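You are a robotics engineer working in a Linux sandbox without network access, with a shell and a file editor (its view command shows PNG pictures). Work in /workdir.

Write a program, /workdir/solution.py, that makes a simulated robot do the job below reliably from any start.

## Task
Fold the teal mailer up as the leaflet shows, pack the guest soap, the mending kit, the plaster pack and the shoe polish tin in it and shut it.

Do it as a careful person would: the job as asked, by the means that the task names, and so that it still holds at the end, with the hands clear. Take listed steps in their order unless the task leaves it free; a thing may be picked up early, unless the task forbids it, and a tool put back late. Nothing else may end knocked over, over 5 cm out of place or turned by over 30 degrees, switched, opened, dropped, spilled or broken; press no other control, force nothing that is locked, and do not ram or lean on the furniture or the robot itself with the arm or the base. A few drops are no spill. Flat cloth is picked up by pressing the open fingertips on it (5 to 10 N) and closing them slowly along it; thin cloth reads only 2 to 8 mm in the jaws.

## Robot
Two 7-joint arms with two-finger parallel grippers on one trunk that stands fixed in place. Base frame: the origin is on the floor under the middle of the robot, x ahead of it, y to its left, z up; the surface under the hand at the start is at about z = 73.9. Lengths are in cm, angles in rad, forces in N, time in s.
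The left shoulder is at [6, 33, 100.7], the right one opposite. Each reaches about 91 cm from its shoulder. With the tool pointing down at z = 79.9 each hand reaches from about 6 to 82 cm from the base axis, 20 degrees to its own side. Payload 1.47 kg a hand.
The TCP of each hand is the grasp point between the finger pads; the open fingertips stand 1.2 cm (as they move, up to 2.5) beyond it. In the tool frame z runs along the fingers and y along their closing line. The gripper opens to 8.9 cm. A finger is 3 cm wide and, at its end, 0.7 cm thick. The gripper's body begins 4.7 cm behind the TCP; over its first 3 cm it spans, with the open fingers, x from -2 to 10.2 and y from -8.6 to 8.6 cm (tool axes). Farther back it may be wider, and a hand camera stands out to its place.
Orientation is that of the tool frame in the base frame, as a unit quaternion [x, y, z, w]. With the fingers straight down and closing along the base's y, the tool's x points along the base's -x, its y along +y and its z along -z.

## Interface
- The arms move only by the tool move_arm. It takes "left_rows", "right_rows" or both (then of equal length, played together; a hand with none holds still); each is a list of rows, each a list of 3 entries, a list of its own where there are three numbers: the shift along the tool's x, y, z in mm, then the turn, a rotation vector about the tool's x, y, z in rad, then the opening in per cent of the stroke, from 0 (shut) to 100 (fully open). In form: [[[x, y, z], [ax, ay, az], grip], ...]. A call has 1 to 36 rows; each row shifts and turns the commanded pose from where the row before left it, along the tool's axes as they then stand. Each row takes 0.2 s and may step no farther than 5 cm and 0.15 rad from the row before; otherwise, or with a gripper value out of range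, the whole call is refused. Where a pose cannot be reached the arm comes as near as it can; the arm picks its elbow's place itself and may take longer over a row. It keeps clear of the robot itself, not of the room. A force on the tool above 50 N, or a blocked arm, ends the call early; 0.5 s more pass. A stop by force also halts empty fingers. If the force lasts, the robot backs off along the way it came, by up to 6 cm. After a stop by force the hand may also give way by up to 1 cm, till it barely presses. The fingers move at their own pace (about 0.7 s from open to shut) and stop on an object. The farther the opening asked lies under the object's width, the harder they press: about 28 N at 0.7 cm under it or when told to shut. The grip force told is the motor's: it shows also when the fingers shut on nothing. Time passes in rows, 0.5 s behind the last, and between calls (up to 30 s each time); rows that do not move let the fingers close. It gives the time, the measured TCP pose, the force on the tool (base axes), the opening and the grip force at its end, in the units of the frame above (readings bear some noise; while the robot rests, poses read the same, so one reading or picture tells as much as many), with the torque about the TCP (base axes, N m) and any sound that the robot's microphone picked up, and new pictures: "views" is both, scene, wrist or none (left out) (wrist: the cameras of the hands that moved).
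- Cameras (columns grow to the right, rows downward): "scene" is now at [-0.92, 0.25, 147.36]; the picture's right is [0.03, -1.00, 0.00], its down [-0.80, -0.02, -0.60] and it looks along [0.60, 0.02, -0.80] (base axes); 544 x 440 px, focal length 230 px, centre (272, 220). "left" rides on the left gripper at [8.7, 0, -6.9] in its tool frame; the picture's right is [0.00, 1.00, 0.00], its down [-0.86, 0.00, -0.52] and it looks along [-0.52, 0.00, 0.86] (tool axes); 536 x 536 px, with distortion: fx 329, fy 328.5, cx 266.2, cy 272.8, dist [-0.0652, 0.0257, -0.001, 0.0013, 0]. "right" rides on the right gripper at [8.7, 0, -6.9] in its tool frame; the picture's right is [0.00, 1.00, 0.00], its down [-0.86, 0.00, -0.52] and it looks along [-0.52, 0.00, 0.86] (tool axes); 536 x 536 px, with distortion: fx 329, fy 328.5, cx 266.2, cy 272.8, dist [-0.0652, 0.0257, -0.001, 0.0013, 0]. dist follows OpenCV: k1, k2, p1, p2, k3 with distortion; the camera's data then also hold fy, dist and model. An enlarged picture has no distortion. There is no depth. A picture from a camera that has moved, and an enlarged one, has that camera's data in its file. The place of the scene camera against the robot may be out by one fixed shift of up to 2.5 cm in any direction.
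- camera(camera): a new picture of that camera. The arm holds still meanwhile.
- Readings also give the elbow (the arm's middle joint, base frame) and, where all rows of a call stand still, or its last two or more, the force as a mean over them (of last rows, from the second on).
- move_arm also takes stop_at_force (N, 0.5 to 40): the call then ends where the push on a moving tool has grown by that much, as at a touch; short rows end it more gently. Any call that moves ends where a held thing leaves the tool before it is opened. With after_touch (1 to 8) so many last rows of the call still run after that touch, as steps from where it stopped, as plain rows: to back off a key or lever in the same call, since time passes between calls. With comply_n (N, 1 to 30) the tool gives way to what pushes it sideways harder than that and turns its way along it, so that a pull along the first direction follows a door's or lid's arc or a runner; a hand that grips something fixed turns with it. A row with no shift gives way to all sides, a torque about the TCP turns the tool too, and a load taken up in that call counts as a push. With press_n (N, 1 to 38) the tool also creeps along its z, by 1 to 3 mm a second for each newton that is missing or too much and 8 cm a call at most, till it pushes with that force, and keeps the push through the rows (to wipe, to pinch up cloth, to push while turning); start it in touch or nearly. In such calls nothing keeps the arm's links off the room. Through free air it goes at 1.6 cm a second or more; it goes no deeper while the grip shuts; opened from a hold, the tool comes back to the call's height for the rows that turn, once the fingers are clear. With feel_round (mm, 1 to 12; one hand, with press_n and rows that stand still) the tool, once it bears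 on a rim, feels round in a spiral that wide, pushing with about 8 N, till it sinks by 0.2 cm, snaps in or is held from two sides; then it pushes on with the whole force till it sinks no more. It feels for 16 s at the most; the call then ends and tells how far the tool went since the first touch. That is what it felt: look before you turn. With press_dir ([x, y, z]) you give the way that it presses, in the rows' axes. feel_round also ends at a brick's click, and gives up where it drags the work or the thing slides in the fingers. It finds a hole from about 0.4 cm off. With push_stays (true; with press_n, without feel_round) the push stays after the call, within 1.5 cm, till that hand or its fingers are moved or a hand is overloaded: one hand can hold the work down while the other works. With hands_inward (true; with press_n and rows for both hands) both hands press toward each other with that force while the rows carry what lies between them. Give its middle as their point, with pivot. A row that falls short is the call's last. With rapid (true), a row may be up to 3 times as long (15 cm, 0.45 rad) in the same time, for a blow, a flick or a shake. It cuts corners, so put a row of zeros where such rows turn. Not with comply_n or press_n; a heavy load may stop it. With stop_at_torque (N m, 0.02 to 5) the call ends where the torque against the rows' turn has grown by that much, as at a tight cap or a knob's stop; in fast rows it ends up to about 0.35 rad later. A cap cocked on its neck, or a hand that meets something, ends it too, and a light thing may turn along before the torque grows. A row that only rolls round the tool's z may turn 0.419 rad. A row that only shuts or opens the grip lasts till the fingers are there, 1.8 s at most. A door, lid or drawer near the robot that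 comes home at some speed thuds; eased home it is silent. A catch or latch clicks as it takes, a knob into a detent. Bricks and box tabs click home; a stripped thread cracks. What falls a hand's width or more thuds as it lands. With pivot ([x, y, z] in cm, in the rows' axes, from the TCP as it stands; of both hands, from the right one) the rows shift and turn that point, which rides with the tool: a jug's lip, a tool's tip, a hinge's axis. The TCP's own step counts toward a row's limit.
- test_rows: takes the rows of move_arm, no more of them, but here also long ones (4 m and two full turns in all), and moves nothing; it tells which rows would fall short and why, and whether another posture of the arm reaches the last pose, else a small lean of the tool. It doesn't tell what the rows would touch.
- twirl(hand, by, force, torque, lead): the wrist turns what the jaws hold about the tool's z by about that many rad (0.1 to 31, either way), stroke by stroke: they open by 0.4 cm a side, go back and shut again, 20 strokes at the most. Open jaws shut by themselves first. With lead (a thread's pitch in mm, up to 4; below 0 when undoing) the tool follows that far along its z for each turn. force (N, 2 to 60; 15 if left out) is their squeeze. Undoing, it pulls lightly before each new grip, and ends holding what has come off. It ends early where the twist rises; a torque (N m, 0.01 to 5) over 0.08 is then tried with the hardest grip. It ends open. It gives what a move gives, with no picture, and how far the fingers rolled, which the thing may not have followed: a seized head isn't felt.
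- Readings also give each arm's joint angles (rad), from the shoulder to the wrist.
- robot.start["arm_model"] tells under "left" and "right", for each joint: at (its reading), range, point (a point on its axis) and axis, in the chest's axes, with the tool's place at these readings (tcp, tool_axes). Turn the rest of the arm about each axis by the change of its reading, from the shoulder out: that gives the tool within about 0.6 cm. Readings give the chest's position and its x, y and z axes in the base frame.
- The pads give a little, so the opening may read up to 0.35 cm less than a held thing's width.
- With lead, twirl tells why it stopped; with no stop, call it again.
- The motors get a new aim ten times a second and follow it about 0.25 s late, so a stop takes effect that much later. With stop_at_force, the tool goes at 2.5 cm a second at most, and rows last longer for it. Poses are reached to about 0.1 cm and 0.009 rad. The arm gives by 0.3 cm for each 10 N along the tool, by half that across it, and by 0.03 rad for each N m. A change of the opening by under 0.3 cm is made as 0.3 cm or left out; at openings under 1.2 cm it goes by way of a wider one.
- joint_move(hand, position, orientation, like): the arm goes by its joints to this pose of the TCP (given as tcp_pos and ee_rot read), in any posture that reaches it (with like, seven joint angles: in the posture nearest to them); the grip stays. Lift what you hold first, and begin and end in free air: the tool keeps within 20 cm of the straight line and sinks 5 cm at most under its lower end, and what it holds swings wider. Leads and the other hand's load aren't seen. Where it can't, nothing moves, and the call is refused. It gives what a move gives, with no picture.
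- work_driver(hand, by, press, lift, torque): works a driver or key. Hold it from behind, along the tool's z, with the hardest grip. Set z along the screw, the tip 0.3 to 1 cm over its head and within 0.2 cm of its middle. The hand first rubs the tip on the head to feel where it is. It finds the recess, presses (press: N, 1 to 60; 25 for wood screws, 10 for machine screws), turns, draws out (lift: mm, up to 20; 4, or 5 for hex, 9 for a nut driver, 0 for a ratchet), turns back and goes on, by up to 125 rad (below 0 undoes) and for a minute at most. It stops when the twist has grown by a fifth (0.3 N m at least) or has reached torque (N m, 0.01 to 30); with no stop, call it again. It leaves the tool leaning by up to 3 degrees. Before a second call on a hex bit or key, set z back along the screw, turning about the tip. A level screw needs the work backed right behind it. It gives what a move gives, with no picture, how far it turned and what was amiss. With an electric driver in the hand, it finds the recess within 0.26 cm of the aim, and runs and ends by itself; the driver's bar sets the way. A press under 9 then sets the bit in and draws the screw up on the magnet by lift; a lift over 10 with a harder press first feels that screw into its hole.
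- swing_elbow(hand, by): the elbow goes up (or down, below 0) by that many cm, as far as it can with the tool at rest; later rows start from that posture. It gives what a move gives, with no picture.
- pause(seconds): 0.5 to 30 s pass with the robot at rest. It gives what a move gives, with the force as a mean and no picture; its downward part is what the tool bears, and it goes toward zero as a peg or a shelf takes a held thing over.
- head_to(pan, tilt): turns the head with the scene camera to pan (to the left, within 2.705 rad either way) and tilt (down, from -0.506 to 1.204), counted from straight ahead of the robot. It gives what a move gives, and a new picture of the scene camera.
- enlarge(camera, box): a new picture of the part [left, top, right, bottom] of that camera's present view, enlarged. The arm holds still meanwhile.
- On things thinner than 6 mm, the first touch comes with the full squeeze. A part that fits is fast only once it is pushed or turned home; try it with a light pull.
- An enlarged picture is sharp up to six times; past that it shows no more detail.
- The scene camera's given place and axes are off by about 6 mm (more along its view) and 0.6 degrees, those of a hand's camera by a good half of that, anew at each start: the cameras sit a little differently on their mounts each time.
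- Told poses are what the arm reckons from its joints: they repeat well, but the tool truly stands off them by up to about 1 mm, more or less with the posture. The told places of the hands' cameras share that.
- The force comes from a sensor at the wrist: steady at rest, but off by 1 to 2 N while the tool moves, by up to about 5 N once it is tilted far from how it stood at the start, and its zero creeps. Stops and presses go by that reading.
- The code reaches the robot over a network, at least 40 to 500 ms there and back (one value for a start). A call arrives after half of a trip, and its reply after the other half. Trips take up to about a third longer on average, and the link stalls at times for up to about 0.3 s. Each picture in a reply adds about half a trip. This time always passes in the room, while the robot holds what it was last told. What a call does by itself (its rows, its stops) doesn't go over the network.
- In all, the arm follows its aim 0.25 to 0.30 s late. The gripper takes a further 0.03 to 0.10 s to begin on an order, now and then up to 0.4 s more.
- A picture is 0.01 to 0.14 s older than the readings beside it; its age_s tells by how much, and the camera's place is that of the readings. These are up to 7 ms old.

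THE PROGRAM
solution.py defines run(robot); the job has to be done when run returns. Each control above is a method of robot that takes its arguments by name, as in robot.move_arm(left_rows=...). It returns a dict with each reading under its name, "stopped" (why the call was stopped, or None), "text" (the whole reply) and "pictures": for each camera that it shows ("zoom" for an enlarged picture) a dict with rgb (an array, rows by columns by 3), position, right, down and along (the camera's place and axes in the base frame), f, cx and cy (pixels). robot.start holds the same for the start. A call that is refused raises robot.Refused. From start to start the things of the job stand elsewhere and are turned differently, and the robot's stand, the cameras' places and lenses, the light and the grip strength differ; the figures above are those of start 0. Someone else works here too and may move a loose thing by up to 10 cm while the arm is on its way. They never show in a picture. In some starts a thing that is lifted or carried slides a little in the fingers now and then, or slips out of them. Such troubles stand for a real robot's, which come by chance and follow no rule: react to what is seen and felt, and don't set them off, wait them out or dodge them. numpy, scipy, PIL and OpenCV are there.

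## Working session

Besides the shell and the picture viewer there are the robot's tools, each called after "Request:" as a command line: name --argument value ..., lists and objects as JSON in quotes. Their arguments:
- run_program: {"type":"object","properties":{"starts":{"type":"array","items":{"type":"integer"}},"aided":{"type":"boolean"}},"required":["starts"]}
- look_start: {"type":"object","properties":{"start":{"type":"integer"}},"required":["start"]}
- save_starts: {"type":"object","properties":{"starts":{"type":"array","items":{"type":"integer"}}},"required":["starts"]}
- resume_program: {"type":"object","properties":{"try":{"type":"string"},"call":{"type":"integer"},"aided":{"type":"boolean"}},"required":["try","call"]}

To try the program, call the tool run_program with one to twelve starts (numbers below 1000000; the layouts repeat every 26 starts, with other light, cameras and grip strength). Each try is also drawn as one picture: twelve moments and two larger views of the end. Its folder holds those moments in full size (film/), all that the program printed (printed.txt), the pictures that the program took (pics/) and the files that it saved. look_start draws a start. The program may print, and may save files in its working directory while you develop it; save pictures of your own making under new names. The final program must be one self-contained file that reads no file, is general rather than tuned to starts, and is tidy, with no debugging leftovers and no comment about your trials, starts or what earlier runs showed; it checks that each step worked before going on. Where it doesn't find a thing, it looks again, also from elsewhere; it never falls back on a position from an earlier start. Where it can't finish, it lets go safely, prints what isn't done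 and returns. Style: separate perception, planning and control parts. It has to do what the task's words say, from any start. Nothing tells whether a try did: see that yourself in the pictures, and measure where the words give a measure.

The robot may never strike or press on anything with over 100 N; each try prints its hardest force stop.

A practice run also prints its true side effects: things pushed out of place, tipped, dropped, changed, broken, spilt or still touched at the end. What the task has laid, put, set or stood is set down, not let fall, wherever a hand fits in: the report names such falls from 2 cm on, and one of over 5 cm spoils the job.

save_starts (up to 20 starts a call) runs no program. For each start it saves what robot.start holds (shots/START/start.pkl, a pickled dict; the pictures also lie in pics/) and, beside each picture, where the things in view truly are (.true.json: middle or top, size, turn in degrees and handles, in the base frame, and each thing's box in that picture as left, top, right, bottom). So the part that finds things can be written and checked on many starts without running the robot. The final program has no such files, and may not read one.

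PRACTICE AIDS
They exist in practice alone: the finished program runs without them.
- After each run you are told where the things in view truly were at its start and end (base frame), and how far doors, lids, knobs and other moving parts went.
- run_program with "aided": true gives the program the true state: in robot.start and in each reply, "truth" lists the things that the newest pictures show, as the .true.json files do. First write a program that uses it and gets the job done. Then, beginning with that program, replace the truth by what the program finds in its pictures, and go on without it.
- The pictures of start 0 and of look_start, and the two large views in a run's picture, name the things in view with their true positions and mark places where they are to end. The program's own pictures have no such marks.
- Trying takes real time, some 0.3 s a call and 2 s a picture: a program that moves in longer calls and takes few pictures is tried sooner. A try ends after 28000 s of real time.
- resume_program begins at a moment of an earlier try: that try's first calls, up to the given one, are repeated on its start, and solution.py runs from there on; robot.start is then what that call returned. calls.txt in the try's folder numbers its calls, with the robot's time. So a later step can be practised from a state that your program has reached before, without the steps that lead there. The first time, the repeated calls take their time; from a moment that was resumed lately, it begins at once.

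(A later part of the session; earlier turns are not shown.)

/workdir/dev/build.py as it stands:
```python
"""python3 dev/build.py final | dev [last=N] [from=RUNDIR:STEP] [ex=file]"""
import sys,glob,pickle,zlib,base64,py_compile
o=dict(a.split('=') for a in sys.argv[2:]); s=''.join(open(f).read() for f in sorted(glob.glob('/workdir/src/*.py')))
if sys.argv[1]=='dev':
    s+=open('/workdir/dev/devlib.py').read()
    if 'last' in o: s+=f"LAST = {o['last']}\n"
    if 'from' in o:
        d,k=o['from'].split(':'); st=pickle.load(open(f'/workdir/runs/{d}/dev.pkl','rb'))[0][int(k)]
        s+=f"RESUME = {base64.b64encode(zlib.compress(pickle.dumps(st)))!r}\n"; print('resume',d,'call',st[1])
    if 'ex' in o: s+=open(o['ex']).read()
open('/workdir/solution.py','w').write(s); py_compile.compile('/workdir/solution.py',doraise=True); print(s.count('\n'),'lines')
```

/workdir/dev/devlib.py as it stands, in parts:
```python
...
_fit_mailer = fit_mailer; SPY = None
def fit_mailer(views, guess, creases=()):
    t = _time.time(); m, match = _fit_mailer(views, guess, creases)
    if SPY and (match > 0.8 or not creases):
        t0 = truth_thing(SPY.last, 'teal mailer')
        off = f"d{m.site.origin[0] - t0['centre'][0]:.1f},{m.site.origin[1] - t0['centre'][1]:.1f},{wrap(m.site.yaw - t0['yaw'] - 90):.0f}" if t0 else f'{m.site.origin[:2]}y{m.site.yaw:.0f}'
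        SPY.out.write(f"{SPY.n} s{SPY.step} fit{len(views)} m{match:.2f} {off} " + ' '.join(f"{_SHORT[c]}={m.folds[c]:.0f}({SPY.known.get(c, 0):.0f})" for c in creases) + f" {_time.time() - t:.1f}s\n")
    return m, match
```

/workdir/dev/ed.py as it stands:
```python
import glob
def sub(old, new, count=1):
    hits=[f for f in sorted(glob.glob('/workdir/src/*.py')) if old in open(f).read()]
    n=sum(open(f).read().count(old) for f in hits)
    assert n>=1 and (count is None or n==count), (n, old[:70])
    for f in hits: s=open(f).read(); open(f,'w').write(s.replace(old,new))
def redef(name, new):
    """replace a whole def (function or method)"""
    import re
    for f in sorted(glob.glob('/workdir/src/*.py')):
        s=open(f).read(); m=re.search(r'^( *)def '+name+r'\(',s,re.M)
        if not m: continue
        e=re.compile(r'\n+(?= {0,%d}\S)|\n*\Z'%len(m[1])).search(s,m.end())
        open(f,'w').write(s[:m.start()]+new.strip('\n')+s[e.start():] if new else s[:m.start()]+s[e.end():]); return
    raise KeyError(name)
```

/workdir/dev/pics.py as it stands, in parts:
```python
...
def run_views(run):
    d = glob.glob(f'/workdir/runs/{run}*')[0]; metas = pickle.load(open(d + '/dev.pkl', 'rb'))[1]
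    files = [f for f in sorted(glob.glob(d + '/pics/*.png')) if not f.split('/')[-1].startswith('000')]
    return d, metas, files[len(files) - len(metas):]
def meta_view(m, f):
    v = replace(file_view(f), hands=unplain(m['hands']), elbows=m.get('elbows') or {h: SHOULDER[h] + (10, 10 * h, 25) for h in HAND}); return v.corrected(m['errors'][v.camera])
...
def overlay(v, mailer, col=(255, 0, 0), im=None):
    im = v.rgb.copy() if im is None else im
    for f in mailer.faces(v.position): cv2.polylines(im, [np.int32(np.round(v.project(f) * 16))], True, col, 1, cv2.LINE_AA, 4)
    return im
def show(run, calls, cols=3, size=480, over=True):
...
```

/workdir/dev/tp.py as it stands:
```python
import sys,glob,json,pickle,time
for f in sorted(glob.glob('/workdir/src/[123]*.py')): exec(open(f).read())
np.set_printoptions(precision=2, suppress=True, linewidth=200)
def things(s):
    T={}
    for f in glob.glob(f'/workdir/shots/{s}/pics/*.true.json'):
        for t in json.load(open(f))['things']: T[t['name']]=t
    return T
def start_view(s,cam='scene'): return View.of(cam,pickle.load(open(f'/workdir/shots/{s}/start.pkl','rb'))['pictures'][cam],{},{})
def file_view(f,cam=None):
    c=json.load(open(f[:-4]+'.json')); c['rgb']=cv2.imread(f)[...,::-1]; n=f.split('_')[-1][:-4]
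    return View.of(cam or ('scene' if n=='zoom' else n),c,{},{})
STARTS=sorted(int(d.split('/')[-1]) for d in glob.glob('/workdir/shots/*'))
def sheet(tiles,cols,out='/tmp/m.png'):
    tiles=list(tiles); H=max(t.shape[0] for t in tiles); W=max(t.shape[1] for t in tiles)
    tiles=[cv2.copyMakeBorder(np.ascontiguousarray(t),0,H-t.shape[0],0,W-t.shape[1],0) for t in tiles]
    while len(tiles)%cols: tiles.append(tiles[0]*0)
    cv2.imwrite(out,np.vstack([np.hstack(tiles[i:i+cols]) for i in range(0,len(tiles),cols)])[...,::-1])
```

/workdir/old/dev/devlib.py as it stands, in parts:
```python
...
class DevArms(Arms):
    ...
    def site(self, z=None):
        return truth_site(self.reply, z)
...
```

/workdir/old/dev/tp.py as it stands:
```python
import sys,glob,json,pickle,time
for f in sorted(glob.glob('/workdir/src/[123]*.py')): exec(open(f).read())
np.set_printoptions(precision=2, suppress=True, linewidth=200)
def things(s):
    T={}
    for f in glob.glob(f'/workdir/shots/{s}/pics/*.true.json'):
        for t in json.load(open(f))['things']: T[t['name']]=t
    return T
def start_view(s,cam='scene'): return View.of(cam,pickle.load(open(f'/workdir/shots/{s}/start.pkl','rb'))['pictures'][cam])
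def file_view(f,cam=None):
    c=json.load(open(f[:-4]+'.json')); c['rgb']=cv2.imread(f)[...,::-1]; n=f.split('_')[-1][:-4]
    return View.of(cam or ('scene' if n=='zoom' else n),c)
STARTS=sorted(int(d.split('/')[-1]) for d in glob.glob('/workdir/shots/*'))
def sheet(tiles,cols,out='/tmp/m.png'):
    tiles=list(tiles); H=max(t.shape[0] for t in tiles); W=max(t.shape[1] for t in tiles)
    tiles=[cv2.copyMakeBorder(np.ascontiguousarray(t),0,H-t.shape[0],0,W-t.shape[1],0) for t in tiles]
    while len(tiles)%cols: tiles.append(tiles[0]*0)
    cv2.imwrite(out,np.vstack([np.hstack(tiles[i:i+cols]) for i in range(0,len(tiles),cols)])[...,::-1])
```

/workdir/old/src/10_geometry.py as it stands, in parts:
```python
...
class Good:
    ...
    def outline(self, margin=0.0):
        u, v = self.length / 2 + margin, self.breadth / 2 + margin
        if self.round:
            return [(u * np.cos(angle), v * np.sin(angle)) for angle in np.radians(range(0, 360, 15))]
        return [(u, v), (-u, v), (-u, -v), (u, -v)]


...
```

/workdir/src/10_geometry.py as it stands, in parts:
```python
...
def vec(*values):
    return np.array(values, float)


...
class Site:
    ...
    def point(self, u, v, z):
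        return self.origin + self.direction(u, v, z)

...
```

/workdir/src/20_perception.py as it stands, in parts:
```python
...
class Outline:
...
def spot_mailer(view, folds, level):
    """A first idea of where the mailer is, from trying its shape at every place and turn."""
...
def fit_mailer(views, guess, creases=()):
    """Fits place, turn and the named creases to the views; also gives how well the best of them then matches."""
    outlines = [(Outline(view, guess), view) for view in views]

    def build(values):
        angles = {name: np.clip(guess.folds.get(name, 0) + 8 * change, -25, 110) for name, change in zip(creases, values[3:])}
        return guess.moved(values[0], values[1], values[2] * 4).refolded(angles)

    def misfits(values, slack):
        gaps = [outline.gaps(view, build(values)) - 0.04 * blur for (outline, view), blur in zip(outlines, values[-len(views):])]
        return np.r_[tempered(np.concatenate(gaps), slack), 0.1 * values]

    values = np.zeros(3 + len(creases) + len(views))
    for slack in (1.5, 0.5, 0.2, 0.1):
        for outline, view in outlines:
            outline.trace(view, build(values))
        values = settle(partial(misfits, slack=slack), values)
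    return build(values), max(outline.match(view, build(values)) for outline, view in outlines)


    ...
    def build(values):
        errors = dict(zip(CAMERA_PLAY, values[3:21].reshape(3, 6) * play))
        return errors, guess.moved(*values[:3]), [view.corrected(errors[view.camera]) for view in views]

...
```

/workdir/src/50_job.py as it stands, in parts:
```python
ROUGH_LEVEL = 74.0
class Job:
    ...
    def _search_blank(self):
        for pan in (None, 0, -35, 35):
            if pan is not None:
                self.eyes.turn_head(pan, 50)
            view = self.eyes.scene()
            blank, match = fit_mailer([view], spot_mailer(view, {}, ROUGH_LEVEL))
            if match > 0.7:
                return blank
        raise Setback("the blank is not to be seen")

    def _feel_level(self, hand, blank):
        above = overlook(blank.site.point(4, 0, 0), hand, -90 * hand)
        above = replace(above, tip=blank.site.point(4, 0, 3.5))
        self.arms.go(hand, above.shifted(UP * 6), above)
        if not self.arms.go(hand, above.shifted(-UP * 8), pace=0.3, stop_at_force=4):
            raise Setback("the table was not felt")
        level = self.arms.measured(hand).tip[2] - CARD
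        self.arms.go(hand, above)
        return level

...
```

Request:
run_program --starts '[5,9,0,4]' --aided true

```text
start 5: the program ran to its end; ended at 720 s after 322 calls; force stops 0; side effects: none; picture: runs/042_start5/film.png
truly, at the start (base frame, cm): teal mailer middle [49.5, 0.8, 74.7], turned -83.0 degrees; guest soap middle [49.1, 38.0, 75.4], turned -96.0 degrees; teal mailer inside top [49.9, 0.8, 74.8], turned -83.0 degrees; mending kit middle [61.7, 39.1, 75.4], turned -28.0 degrees; plaster pack middle [46.4, -35.4, 75.4], turned 122.0 degrees; shoe polish tin middle [41.4, -20.6, 75.4], turned -130.0 degrees; teal mailer right inner wall middle [52.0, -18.4, 74.7], turned to 0.0 degrees (shut 90.0, open 0.0); teal mailer left inner wall middle [47.1, 20.0, 74.7], turned to 0.0 degrees (shut 90.0, open 0.0); teal mailer right wall top middle [51.5, -15.1, 74.7], turned to 0.0 degrees (shut 90.0, open 0.0); teal mailer left wall top middle [47.5, 16.7, 74.7], turned to 0.0 degrees (shut 90.0, open 0.0); teal mailer right outer wall middle [51.1, -11.8, 74.7], turned to -0.0 degrees (shut 90.0, open 0.0); teal mailer right front ear middle [42.7, -11.8, 74.7], turned to -0.0 degrees (shut 90.0, open 0.0); teal mailer left outer wall middle [48.0, 13.3, 74.7], turned to -0.0 degrees (shut 90.0, open 0.0); teal mailer left back ear middle [56.3, 13.4, 74.7], turned to 0.0 degrees (shut 90.0, open 0.0); teal mailer right back ear middle [59.2, -9.7, 74.7], turned to 0.0 degrees (shut 90.0, open 0.0); teal mailer left front ear middle [39.8, 11.3, 74.7], turned to -0.0 degrees (shut 90.0, open 0.0)
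truly, at the end (base frame, cm): mending kit middle [47.7, 4.3, 75.7], turned -90.0 degrees; teal mailer left wall top middle [49.2, 9.7, 80.8], turned to 90.1 degrees (shut 90.0, open 0.0); teal mailer right wall top middle [49.5, -8.8, 80.8], turned to 92.9 degrees (shut 90.0, open 0.0); teal mailer left outer wall middle [49.2, 10.0, 77.8], turned to 89.5 degrees (shut 90.0, open 0.0); teal mailer left inner wall middle [49.2, 9.3, 77.8], turned to 89.2 degrees (shut 90.0, open 0.0); teal mailer left lid wing middle [49.3, 8.8, 78.3], turned to 91.0 degrees (shut 90.0, open 0.0); teal mailer right outer wall middle [49.5, -9.2, 77.8], turned to 89.6 degrees (shut 90.0, open 0.0); teal mailer right inner wall middle [49.5, -8.5, 77.8], turned to 86.4 degrees (shut 90.0, open 0.0); teal mailer right lid wing middle [49.6, -8.0, 78.3], turned to 91.2 degrees (shut 90.0, open 0.0)
truly, parts that move: teal mailer right inner wall turns from 90 (shut) to 0 (open) degrees: 0 at the start, 0 to 109.1 on the way, 86.4 at the end; teal mailer left inner wall turns from 90 (shut) to 0 (open) degrees: 0 at the start, 0 to 109.2 on the way, 89.2 at the end; teal mailer right wall top turns from 90 (shut) to 0 (open) degrees: 0 at the start, 0 to 99.6 on the way, 92.9 at the end; teal mailer left wall top turns from 90 (shut) to 0 (open) degrees: 0 at the start, 0 to 99 on the way, 90.1 at the end; teal mailer right outer wall turns from 90 (shut) to 0 (open) degrees: -0 at the start, -0 to 90.5 on the way, 89.6 at the end; teal mailer right front ear turns from 90 (shut) to 0 (open) degrees: -0 at the start, -32.2 to 169.7 on the way, 89.5 at the end; teal mailer left outer wall turns from 90 (shut) to 0 (open) degrees: -0 at the start, -0.5 to 90.5 on the way, 89.5 at the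 end; teal mailer left back ear turns from 90 (shut) to 0 (open) degrees: 0 at the start, -1 to 164.7 on the way, 89.5 at the end
Setback: stopped in row 11 (left hand): the held thing left the tool; the commanded pose is now the measured one
Setback: stopped in row 12 (right hand): the held thing left the tool; the commanded pose is now the measured one
finished

start 9: the program ran to its end; ended at 799 s after 343 calls; force stops 0; side effects: none; picture: runs/042_start9/film.png
truly, at the start (base frame, cm): teal mailer middle [44.7, -31.4, 74.6], turned -111.0 degrees; guest soap middle [60.3, -8.4, 75.4], turned 147.0 degrees; teal mailer inside top [45.1, -31.6, 74.8], turned -111.0 degrees; mending kit middle [82.6, -22.5, 75.3], turned 73.0 degrees; plaster pack middle [38.5, -61.3, 75.3], turned -61.0 degrees; shoe polish tin middle [29.1, -54.3, 75.3], turned 123.0 degrees; teal mailer left inner wall middle [51.6, -13.3, 74.6], turned to 0.0 degrees (shut 90.0, open 0.0); teal mailer left wall top middle [50.4, -16.5, 74.6], turned to 0.0 degrees (shut 90.0, open 0.0); teal mailer left front ear middle [41.0, -17.6, 74.6], turned to -0.0 degrees (shut 90.0, open 0.0); teal mailer left outer wall middle [49.2, -19.6, 74.6], turned to -0.0 degrees (shut 90.0, open 0.0); teal mailer right inner wall middle [37.8, -49.5, 74.6], turned to 0.0 degrees (shut 90.0, open 0.0); teal mailer right wall top middle [39.0, -46.4, 74.6], turned to 0.0 degrees (shut 90.0, open 0.0); teal mailer right outer wall middle [40.2, -43.3, 74.6], turned to -0.0 degrees (shut 90.0, open 0.0); teal mailer left back ear middle [56.6, -23.5, 74.6], turned to 0.0 degrees (shut 90.0, open 0.0); teal mailer right back ear middle [48.3, -45.3, 74.6], turned to 0.0 degrees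 (shut 90.0, open 0.0); teal mailer right front ear middle [32.8, -39.4, 74.6], turned to -0.0 degrees (shut 90.0, open 0.0)
truly, at the end (base frame, cm): teal mailer middle [53.8, -13.2, 74.6], turned -93.0 degrees; guest soap middle [56.0, -17.9, 75.7], turned -93.0 degrees; mending kit middle [51.8, -17.3, 75.6], turned -93.0 degrees; plaster pack middle [56.4, -9.6, 75.6], turned 87.0 degrees; leaflet middle [72.6, -71.0, 87.7], turned -118.0 degrees; teal mailer right wall top middle [53.3, -22.4, 80.7], turned to 89.8 degrees (shut 90.0, open 0.0); teal mailer right outer wall middle [53.3, -22.8, 77.7], turned to 89.5 degrees (shut 90.0, open 0.0); teal mailer right front ear middle [50.2, -22.3, 77.6], turned to 89.5 degrees (shut 90.0, open 0.0); teal mailer right inner wall middle [53.3, -22.0, 77.7], turned to 89.5 degrees (shut 90.0, open 0.0); teal mailer right lid wing middle [53.4, -21.6, 78.3], turned to 91.0 degrees (shut 90.0, open 0.0); teal mailer left wall top middle [54.3, -3.9, 80.7], turned to 87.9 degrees (shut 90.0, open 0.0); teal mailer lid middle [53.8, -13.2, 80.5], turned to 91.5 degrees (shut 90.0, open 0.0); teal mailer left outer wall middle [54.3, -3.6, 77.7], turned to 89.5 degrees (shut 90.0, open 0.0); teal mailer front wall middle [48.3, -12.9, 77.7], turned to 89.3 degrees (shut 90.0, open 0.0); teal mailer tuck flap middle [48.6, -12.9, 77.6], turned to 88.1 degrees (shut 90.0, open 0.0); teal mailer left inner wall middle [54.3, -4.3, 77.8], turned to 91.5 degrees (shut 90.0, open 0.0)
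truly, parts that move: teal mailer left inner wall turns from 90 (shut) to 0 (open) degrees: 0 at the start, 0 to 109 on the way, 91.5 at the end; teal mailer left wall top turns from 90 (shut) to 0 (open) degrees: 0 at the start, 0 to 99.9 on the way, 87.9 at the end; teal mailer left front ear turns from 90 (shut) to 0 (open) degrees: -0 at the start, -28.9 to 172 on the way, 89.5 at the end; teal mailer left outer wall turns from 90 (shut) to 0 (open) degrees: -0 at the start, -0 to 90.4 on the way, 89.5 at the end; teal mailer right inner wall turns from 90 (shut) to 0 (open) degrees: 0 at the start, 0 to 109.8 on the way, 89.5 at the end; teal mailer right wall top turns from 90 (shut) to 0 (open) degrees: 0 at the start, 0 to 99.3 on the way, 89.8 at the end; teal mailer right outer wall turns from 90 (shut) to 0 (open) degrees: -0 at the start, -0 to 90.4 on the way, 89.5 at the end; teal mailer left back ear turns from 90 (shut) to 0 (open) degrees: 0 at the start, -1.1 to 162.9 on the way, 89.5 at the end
Setback: the tuck has not gone in
finished

start 0: the program ran to its end; ended at 801 s after 342 calls; force stops 0; side effects: none; picture: runs/042_start0/film.png
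truly, at the start (base frame, cm): teal mailer middle [50.1, 3.7, 74.0], turned -86.0 degrees; guest soap middle [52.0, 36.0, 74.8], turned 112.0 degrees; teal mailer inside top [50.5, 3.7, 74.2], turned -86.0 degrees; mending kit middle [61.9, 24.0, 74.7], turned 136.0 degrees; plaster pack middle [44.0, -29.6, 74.7], turned -74.0 degrees; shoe polish tin middle [64.4, -31.6, 74.7], turned -98.0 degrees; teal mailer left inner wall middle [48.8, 23.0, 74.0], turned to 0.0 degrees (shut 90.0, open 0.0); teal mailer left wall top middle [49.0, 19.7, 74.0], turned to 0.0 degrees (shut 90.0, open 0.0); teal mailer left outer wall middle [49.2, 16.3, 74.0], turned to -0.0 degrees (shut 90.0, open 0.0); teal mailer left front ear middle [41.0, 14.7, 74.0], turned to -0.0 degrees (shut 90.0, open 0.0); teal mailer left back ear middle [57.6, 15.9, 74.0], turned to 0.0 degrees (shut 90.0, open 0.0); teal mailer left lid wing middle [66.1, 15.5, 74.0], turned to 0.0 degrees (shut 90.0, open 0.0); teal mailer front wall middle [41.7, 3.1, 74.0], turned to 0.0 degrees (shut 90.0, open 0.0); teal mailer right front ear middle [42.7, -8.5, 74.0], turned to -0.0 degrees (shut 90.0, open 0.0); teal mailer back wall middle [58.6, 4.3, 74.0], turned to -0.0 degrees (shut 90.0, open 0.0); teal mailer right wall top middle [51.3, -12.3, 74.0], turned to 0.0 degrees (shut 90.0, open 0.0)
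truly, at the end (base frame, cm): teal mailer middle [52.2, 0.0, 74.0], turned -90.0 degrees; mending kit middle [50.6, 3.9, 75.0], turned 89.0 degrees; teal mailer left wall top middle [52.2, 9.3, 80.1], turned to 89.4 degrees (shut 90.0, open 0.0); teal mailer right wall top middle [52.2, -9.2, 80.1], turned to 88.9 degrees (shut 90.0, open 0.0); teal mailer left outer wall middle [52.2, 9.6, 77.1], turned to 89.5 degrees (shut 90.0, open 0.0); teal mailer right outer wall middle [52.2, -9.6, 77.1], turned to 89.5 degrees (shut 90.0, open 0.0); teal mailer left inner wall middle [52.2, 8.9, 77.1], turned to 90.0 degrees (shut 90.0, open 0.0); teal mailer right inner wall middle [52.2, -8.9, 77.1], turned to 90.4 degrees (shut 90.0, open 0.0); teal mailer right lid wing middle [52.3, -8.4, 77.6], turned to 91.3 degrees (shut 90.0, open 0.0); teal mailer left lid wing middle [52.3, 8.4, 77.6], turned to 91.6 degrees (shut 90.0, open 0.0)
truly, parts that move: teal mailer left inner wall turns from 90 (shut) to 0 (open) degrees: 0 at the start, 0 to 108.5 on the way, 90 at the end; teal mailer left wall top turns from 90 (shut) to 0 (open) degrees: 0 at the start, 0 to 98.2 on the way, 89.4 at the end; teal mailer left outer wall turns from 90 (shut) to 0 (open) degrees: -0 at the start, -0 to 90.5 on the way, 89.5 at the end; teal mailer left front ear turns from 90 (shut) to 0 (open) degrees: -0 at the start, -30.8 to 172 on the way, 89.5 at the end; teal mailer left back ear turns from 90 (shut) to 0 (open) degrees: 0 at the start, -1 to 165 on the way, 89.5 at the end; teal mailer left lid wing turns from 90 (shut) to 0 (open) degrees: 0 at the start, 0 to 172 on the way, 91.6 at the end; teal mailer front wall turns from 90 (shut) to 0 (open) degrees: 0 at the start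, 0 to 148.4 on the way, 89.4 at the end; teal mailer right front ear turns from 90 (shut) to 0 (open) degrees: -0 at the start, -30.8 to 171.7 on the way, 89.5 at the end
Setback: stopped in row 21 (left hand): the held thing left the tool; the commanded pose is now the measured one
Setback: stopped in row 9 (right hand): the held thing left the tool; the commanded pose is now the measured one
finished

start 4: the program ran to its end; ended at 64 s after 55 calls; force stops 0; side effects: none; picture: runs/042_start4/film.png
truly, at the start (base frame, cm): teal mailer middle [59.0, 8.1, 73.2], turned 140.0 degrees; guest soap middle [52.4, 38.3, 73.9], turned -27.0 degrees; teal mailer inside top [58.7, 7.8, 73.3], turned 140.0 degrees; mending kit middle [75.1, 42.7, 73.9], turned -140.0 degrees; plaster pack middle [65.7, -15.0, 73.9], turned 115.0 degrees; shoe polish tin middle [57.9, -20.7, 73.9], turned 37.0 degrees; teal mailer right inner wall middle [44.2, 20.6, 73.2], turned to 0.0 degrees (shut 90.0, open 0.0); teal mailer right wall top middle [46.7, 18.4, 73.2], turned to 0.0 degrees (shut 90.0, open 0.0); teal mailer right outer wall middle [49.3, 16.3, 73.2], turned to -0.0 degrees (shut 90.0, open 0.0); teal mailer right front ear middle [55.5, 21.9, 73.2], turned to -0.0 degrees (shut 90.0, open 0.0); teal mailer tuck flap middle [43.0, -10.7, 73.2], turned to -0.0 degrees (shut 90.0, open 0.0); teal mailer lid middle [48.1, -4.7, 73.2], turned to -0.0 degrees (shut 90.0, open 0.0); teal mailer right back ear middle [44.7, 9.2, 73.2], turned to 0.0 degrees (shut 90.0, open 0.0); teal mailer left lid wing middle [56.3, -11.6, 73.2], turned to 0.0 degrees (shut 90.0, open 0.0); teal mailer right lid wing middle [40.0, 2.2, 73.2], turned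 to 0.0 degrees (shut 90.0, open 0.0); teal mailer back wall middle [53.5, 1.6, 73.2], turned to -0.0 degrees (shut 90.0, open 0.0)
truly, at the end (base frame, cm): teal mailer middle [59.0, 8.1, 73.2], turned 140.0 degrees; guest soap middle [52.4, 38.3, 73.9], turned -27.0 degrees; teal mailer inside top [58.7, 7.8, 73.3], turned 140.0 degrees; mending kit middle [75.1, 42.7, 73.9], turned -140.0 degrees; plaster pack middle [65.7, -15.0, 73.9], turned 115.0 degrees; shoe polish tin middle [57.9, -20.7, 73.9], turned 37.0 degrees; teal mailer right front ear middle [55.5, 21.9, 73.2], turned to -0.0 degrees (shut 90.0, open 0.0); teal mailer right inner wall middle [44.2, 20.6, 73.2], turned to 0.0 degrees (shut 90.0, open 0.0); teal mailer right wall top middle [46.7, 18.4, 73.2], turned to 0.0 degrees (shut 90.0, open 0.0); teal mailer right outer wall middle [49.3, 16.3, 73.2], turned to -0.0 degrees (shut 90.0, open 0.0); teal mailer front wall middle [64.4, 14.5, 73.2], turned to 0.0 degrees (shut 90.0, open 0.0); teal mailer left lid wing middle [56.3, -11.6, 73.2], turned to 0.0 degrees (shut 90.0, open 0.0); teal mailer tuck flap middle [43.0, -10.7, 73.2], turned to -0.0 degrees (shut 90.0, open 0.0); teal mailer right back ear middle [44.7, 9.2, 73.2], turned to 0.0 degrees (shut 90.0, open 0.0)
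truly, parts that move: teal mailer right inner wall turns from 90 (shut) to 0 (open) degrees: 0 at the start, 0 to 0 on the way, 0 at the end; teal mailer right wall top turns from 90 (shut) to 0 (open) degrees: 0 at the start, 0 to 0 on the way, 0 at the end; teal mailer right outer wall turns from 90 (shut) to 0 (open) degrees: -0 at the start, -0 to -0 on the way, -0 at the end; teal mailer right front ear turns from 90 (shut) to 0 (open) degrees: -0 at the start, -0 to -0 on the way, -0 at the end; teal mailer tuck flap turns from 90 (shut) to 0 (open) degrees: -0 at the start, -0 to -0 on the way, -0 at the end; teal mailer lid turns from 90 (shut) to 0 (open) degrees: -0 at the start, -0 to -0 on the way, -0 at the end; teal mailer right back ear turns from 90 (shut) to 0 (open) degrees: 0 at the start, 0 to 0 on the way, 0 at the end; teal mailer left lid wing turns from 90 (shut) to 0 (open) degrees: 0 at the start, 0 to 0 on the way, 0 at the end
Setback: the blank is not to be seen
Setback: the blank is not to be seen
Setback: the blank is not to be seen
Setback: the blank is not to be seen
Setback: the blank is not to be seen
GAVE UP 0 finding the mailer and the goods
```

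```bash
cd /workdir; for r in 5 0; do grep -hE "^[0-9]+ s(1|9|10|11|12) .*left the tool" runs/042_start$r/trace.txt | awk -F' ## ' '{split($1,a," "); print a[1],a[2],a[4],a[6],a[7]; print "   ",$2; print "   ",$3}' | sed -E 's/\[(-?[0-9.]+,){6}-?[0-9.]+\]//g' | cut -c1-150; done; dev/t 042_start9 13 | grep -v " [12] m" | head -14 | cut -c1-120; dev/t 042_start4 0 | grep " m0" | head -4; python3 - <<'E'
exec(open('dev/pics.py').read())
d,metas,files=run_views('042_start4'); T=[]
for m,f in list(zip(metas,files))[:3:2]:
    v=meta_view(m,f); b,k=_fit_mailer([v],spot_mailer(v,{},74)); print(b.site,k); T.append(overlay(v,b)[60:330,100:450])
sheet(T,2)
E
```

```text
238 s10 pack:1784 lF-1,0,1w5.76 rF1,1,0w0.00
    [48.68,28.46,80.51]g0 [50.7,-44.03,98.14]g24
    gu[51.7,4.5,75.7]y90t0 me[53.4,33.2,75.4]y-59t0 pl[46.4,-35.4,75.4]y122t0 sh[58.7,-34.1,75.4]y-130t0
266 s11 pack:1784 lF0,0,0w0.00 rF1,1,0w5.95
    [50.7,44.09,98.06]g21 [46.66,-32.07,80.31]g0
    gu[51.7,4.5,75.7]y90t0 me[47.3,4.2,75.7]y-89t0 pl[46.4,-32.7,75.4]y156t0 sh[58.7,-34.1,75.4]y-130t0
249 s10 pack:1784 lF1,1,0w5.76 rF0,0,1w0.00
    [49.15,1.84,85.49]g0 [50.52,-44.11,98.0]g23
    gu[54.5,4.2,75.1]y89t0 me[50.4,16.2,74.7]y-102t180 pl[44.1,-35.5,74.7]y-76t0 sh[64.4,-31.6,74.7]y-98t0
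300 s12 pack:1784 lF0,1,0w0.00 rF0,0,0w4.40
    [50.7,44.1,97.98]g23 [51.63,-27.1,80.21]g0
    gu[54.5,4.4,75.1]y89t0 me[50.2,3.8,75.0]y89t180 pl[54.5,-3.8,75.0]y91t0 sh[58.7,-29.7,74.7]y-91t0
301  _lid_angle:807 rw7.96 M[53.8,-13.2,74.6]y-4t0 B=90 F=90 LID=-12 TUCK=56 rW=91 
304  _swing_lid:818 rF0,0,2w7.68 M[53.8,-13.2,74.6]y-4t0 B=90 F=90 LID=-12 TUCK=56 lW=91 
306  _swing_lid:821 rF0,0,2w7.68 M[53.8,-13.2,74.6]y-4t0 B=90 F=90 LID=-12 TUCK=56 lW=91 
307  _approach:472 rF-2,1,3w5.52 M[54.0,-13.1,74.6]y-3t0 B=91 F=90 LID=44 TUCK=113 lW=91 
308  _approach:472 rF1,0,5w5.75 M[54.0,-13.1,74.6]y-4t0 B=91 F=90 LID=64 TUCK=108 lW=91 
309  _swing_lid:823 rF0,0,4w6.81 M[53.9,-13.2,74.6]y-4t0 B=91 F=90 LID=83 TUCK=96 lW=91 
310  _unpinch:489 rw7.52 M[53.9,-13.2,74.6]y-4t0 B=91 F=90 LID=83 TUCK=96 lW=91 
311  _swing_lid:826 rw7.52 M[53.9,-13.2,74.6]y-4t0 B=91 F=90 LID=83 TUCK=96 lW=91 
312  _lid_angle:807 rw7.80 M[53.9,-13.2,74.6]y-4t0 B=91 F=90 LID=83 TUCK=96 rW=91 
315  _release:580 rw8.88 M[53.9,-13.2,74.6]y-4t0 B=91 F=90 LID=83 TUCK=96 rW=91 
316  _release:583 rw8.88 M[53.9,-13.2,74.6]y-4t0 B=91 F=90 LID=83 TUCK=96 rW=91 
317  _withdraw:448 rF-2,0,-1w8.88 M[53.9,-13.2,74.6]y-4t0 B=91 F=90 LID=83 TUCK=96 rW=91 
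318  rest:442 M[53.9,-13.2,74.6]y-4t0 LID=83 TUCK=96 rW=91 
319  rest:444 M[53.9,-13.2,74.6]y-4t0 LID=83 TUCK=96 rW=91 
5 1 m0.47 d-3.7,-1.1,-0  0.1s
7 1 m0.46 d-3.8,-1.1,-0  0.1s
9 1 m0.32 d-3.9,-0.6,-0  0.1s
11 1 m0.48 d-3.4,-1.4,-0  0.1s
Site(origin=array([55.32,  6.95, 74.  ]), yaw=np.float64(-130.34504262865954), side=1) 0.47410358565737054
Site(origin=array([55.21,  6.98, 74.  ]), yaw=np.float64(-130.26208225034102), side=1) 0.45585215605749485
```

View /tmp/m.png

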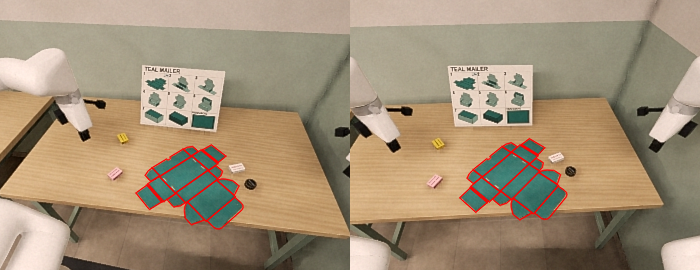

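```bash
cd /workdir && for r in 5 0; do dev/t 042_start$r '9|10|11|12' 2 | grep -E "_pick:15(66|67)|_pick:56[67]" | grep -oE "^[0-9]+|g[0-9]+" | tr '\n' ' '; done; echo; dev/t 042_start9 13 | grep -E " 2 m" | sed -n '7,18p' | cut -c1-60 | paste - - ; python3 - <<'E'
exec(open('dev/pics.py').read())
show('042_start9',[313,314],2,380)
E
```

```text
222 g17 g23 236 g16 g22 251 g19 g23 264 g21 g13 279 g21 g12 292 g20 g18 234 g19 g22 247 g17 g23 260 g19 g23 270 g17 g22 284 g22 g10 298 g22 g19 311 g23 g18 
314 2 m0.99 d-0.1,-0.1,0 LID=42(83) TUCK=108(96) 0.4s	314 2 m0.99 d-0.1,-0.1,0 LID=84(83) TUCK=81(96) 0.4s
314 2 m0.99 d-0.1,-0.1,0 LID=85(83) TUCK=78(96) 0.3s	314 2 m0.99 d-0.1,-0.1,0 LID=84(83) TUCK=105(96) 0.3s
314 2 m0.99 d-0.1,-0.1,0 LID=84(83) TUCK=90(96) 0.3s	324 2 m0.99 d-0.1,-0.1,1 LID=84(83) TUCK=79(96) 0.5s
324 2 m0.99 d-0.1,-0.1,0 LID=42(83) TUCK=107(96) 0.4s	324 2 m0.99 d-0.0,-0.1,1 LID=83(83) TUCK=81(96) 0.4s
324 2 m0.99 d-0.1,-0.1,1 LID=84(83) TUCK=80(96) 0.3s	324 2 m0.99 d-0.1,-0.1,0 LID=84(83) TUCK=109(96) 0.3s
324 2 m0.98 d-0.1,-0.1,0 LID=84(83) TUCK=90(96) 0.3s	334 2 m0.99 d-0.0,-0.1,-0 LID=86(85) TUCK=79(94) 0.4s
```

View /tmp/m.png

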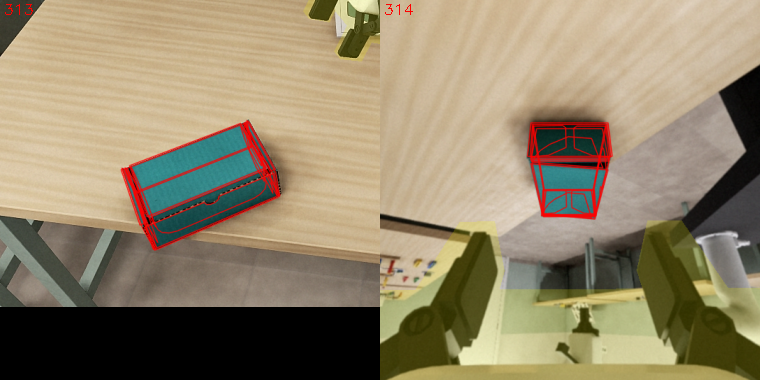

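```bash
cd /workdir && for r in 9 5 0; do dev/t 042_start$r 13 | grep -E "_press_lid|_swing_lid:823" | cut -c1-110; done; python3 - <<'E'
exec(open('dev/ed.py').read())
sub('''    return build(values), max(outline.match(view, build(values)) for outline, view in outlines)''',
'''    return build(values), np.percentile([outline.match(view, build(values)) for outline, view in outlines], 75)''')
sub("also gives how well the best of them then matches","also gives how well they then match")
sub('''            blank, match = fit_mailer([view], spot_mailer(view, {}, ROUGH_LEVEL))
            if match > 0.7:''','''            fits = [fit_mailer([view], spot_mailer(view, {}, ROUGH_LEVEL + error)) for error in (-3, 0, 3)]
            blank, match = max(fits, key=lambda fit: fit[1])
            if match > 0.65:''')
sub("tip=blank.site.point(4, 0, 3.5))","tip=vec(*blank.site.point(4, 0, 0)[:2], ROUGH_LEVEL + 3.5))")
exec(open('dev/pics.py').read())
d,metas,files=run_views('042_start4'); v=meta_view(metas[0],files[0])
for e in (-6,-3,0): t=time.time(); b,k=_fit_mailer([v],spot_mailer(v,{},74+e)); print(b.site.origin,k,time.time()-t)
E
```

```text
309  _swing_lid:823 rF0,0,4w6.81 M[53.9,-13.2,74.6]y-4t0 B=91 F=90 LID=83 TUCK=96 lW=91 
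329  _swing_lid:823 rw6.76 M[53.8,-13.2,74.6]y-3t0 B=91 F=89 LID=85 TUCK=94 lW=91 
335  _press_lid:831 M[53.8,-13.2,74.6]y-3t0 B=91 F=89 LID=85 TUCK=94 lW=91 rW=91 
337  _press_lid:833 rF-1,0,5w0.00 M[53.8,-13.2,74.6]y-3t0 B=91 F=89 LID=92 TUCK=88 lW=91 rW=91 
338  _press_lid:835 M[53.8,-13.2,74.6]y-3t0 B=91 F=89 LID=92 TUCK=88 lW=91 rW=91 
309  _swing_lid:823 rF0,1,4w6.55 M[49.3,0.4,74.7]y1t0 B=91 F=89 LID=83 TUCK=96 lW=91 
315  _press_lid:831 M[49.3,0.4,74.7]y1t0 B=91 F=89 LID=83 TUCK=96 lW=91 rIN=86 rTOP=93 rW=91 
317  _press_lid:833 rF-1,1,5w0.00 M[49.3,0.4,74.7]y1t0 B=91 F=89 LID=92 TUCK=88 lW=91 rTOP=93 rW=91 
318  _press_lid:835 M[49.3,0.4,74.7]y1t0 B=91 F=89 LID=92 TUCK=88 lW=91 rIN=86 rTOP=93 rW=91 
328  _swing_lid:823 lF0,2,0w0.00 rF0,0,5w6.60 M[52.2,0.0,74.0]y0t0 B=91 F=90 LID=83 TUCK=96 lW=92 
334  _press_lid:831 M[52.2,0.0,74.0]y0t0 B=91 F=90 LID=83 TUCK=96 lW=92 rW=91 
336  _press_lid:833 rF-2,-2,7w0.00 M[52.2,0.0,74.0]y0t0 B=91 F=89 LID=92 TUCK=88 lW=92 rW=91 
337  _press_lid:835 M[52.2,0.0,74.0]y0t0 B=91 F=89 LID=92 TUCK=88 lW=92 rW=91 
[59.25  6.86 68.  ] 0.9368635437881874 0.22591280937194824
[57.3   6.95 71.  ] 0.9665970772442589 0.2194840908050537
[55.32  6.95 74.  ] 0.47410358565737054 0.22139954566955566
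```

```bash
cd /workdir && sed -i 's/for error in (-3, 0, 3)\]/for error in range(-4, 5, 2)]/' src/50_job.py && python3 dev/build.py dev
```

```text
1945 lines
```

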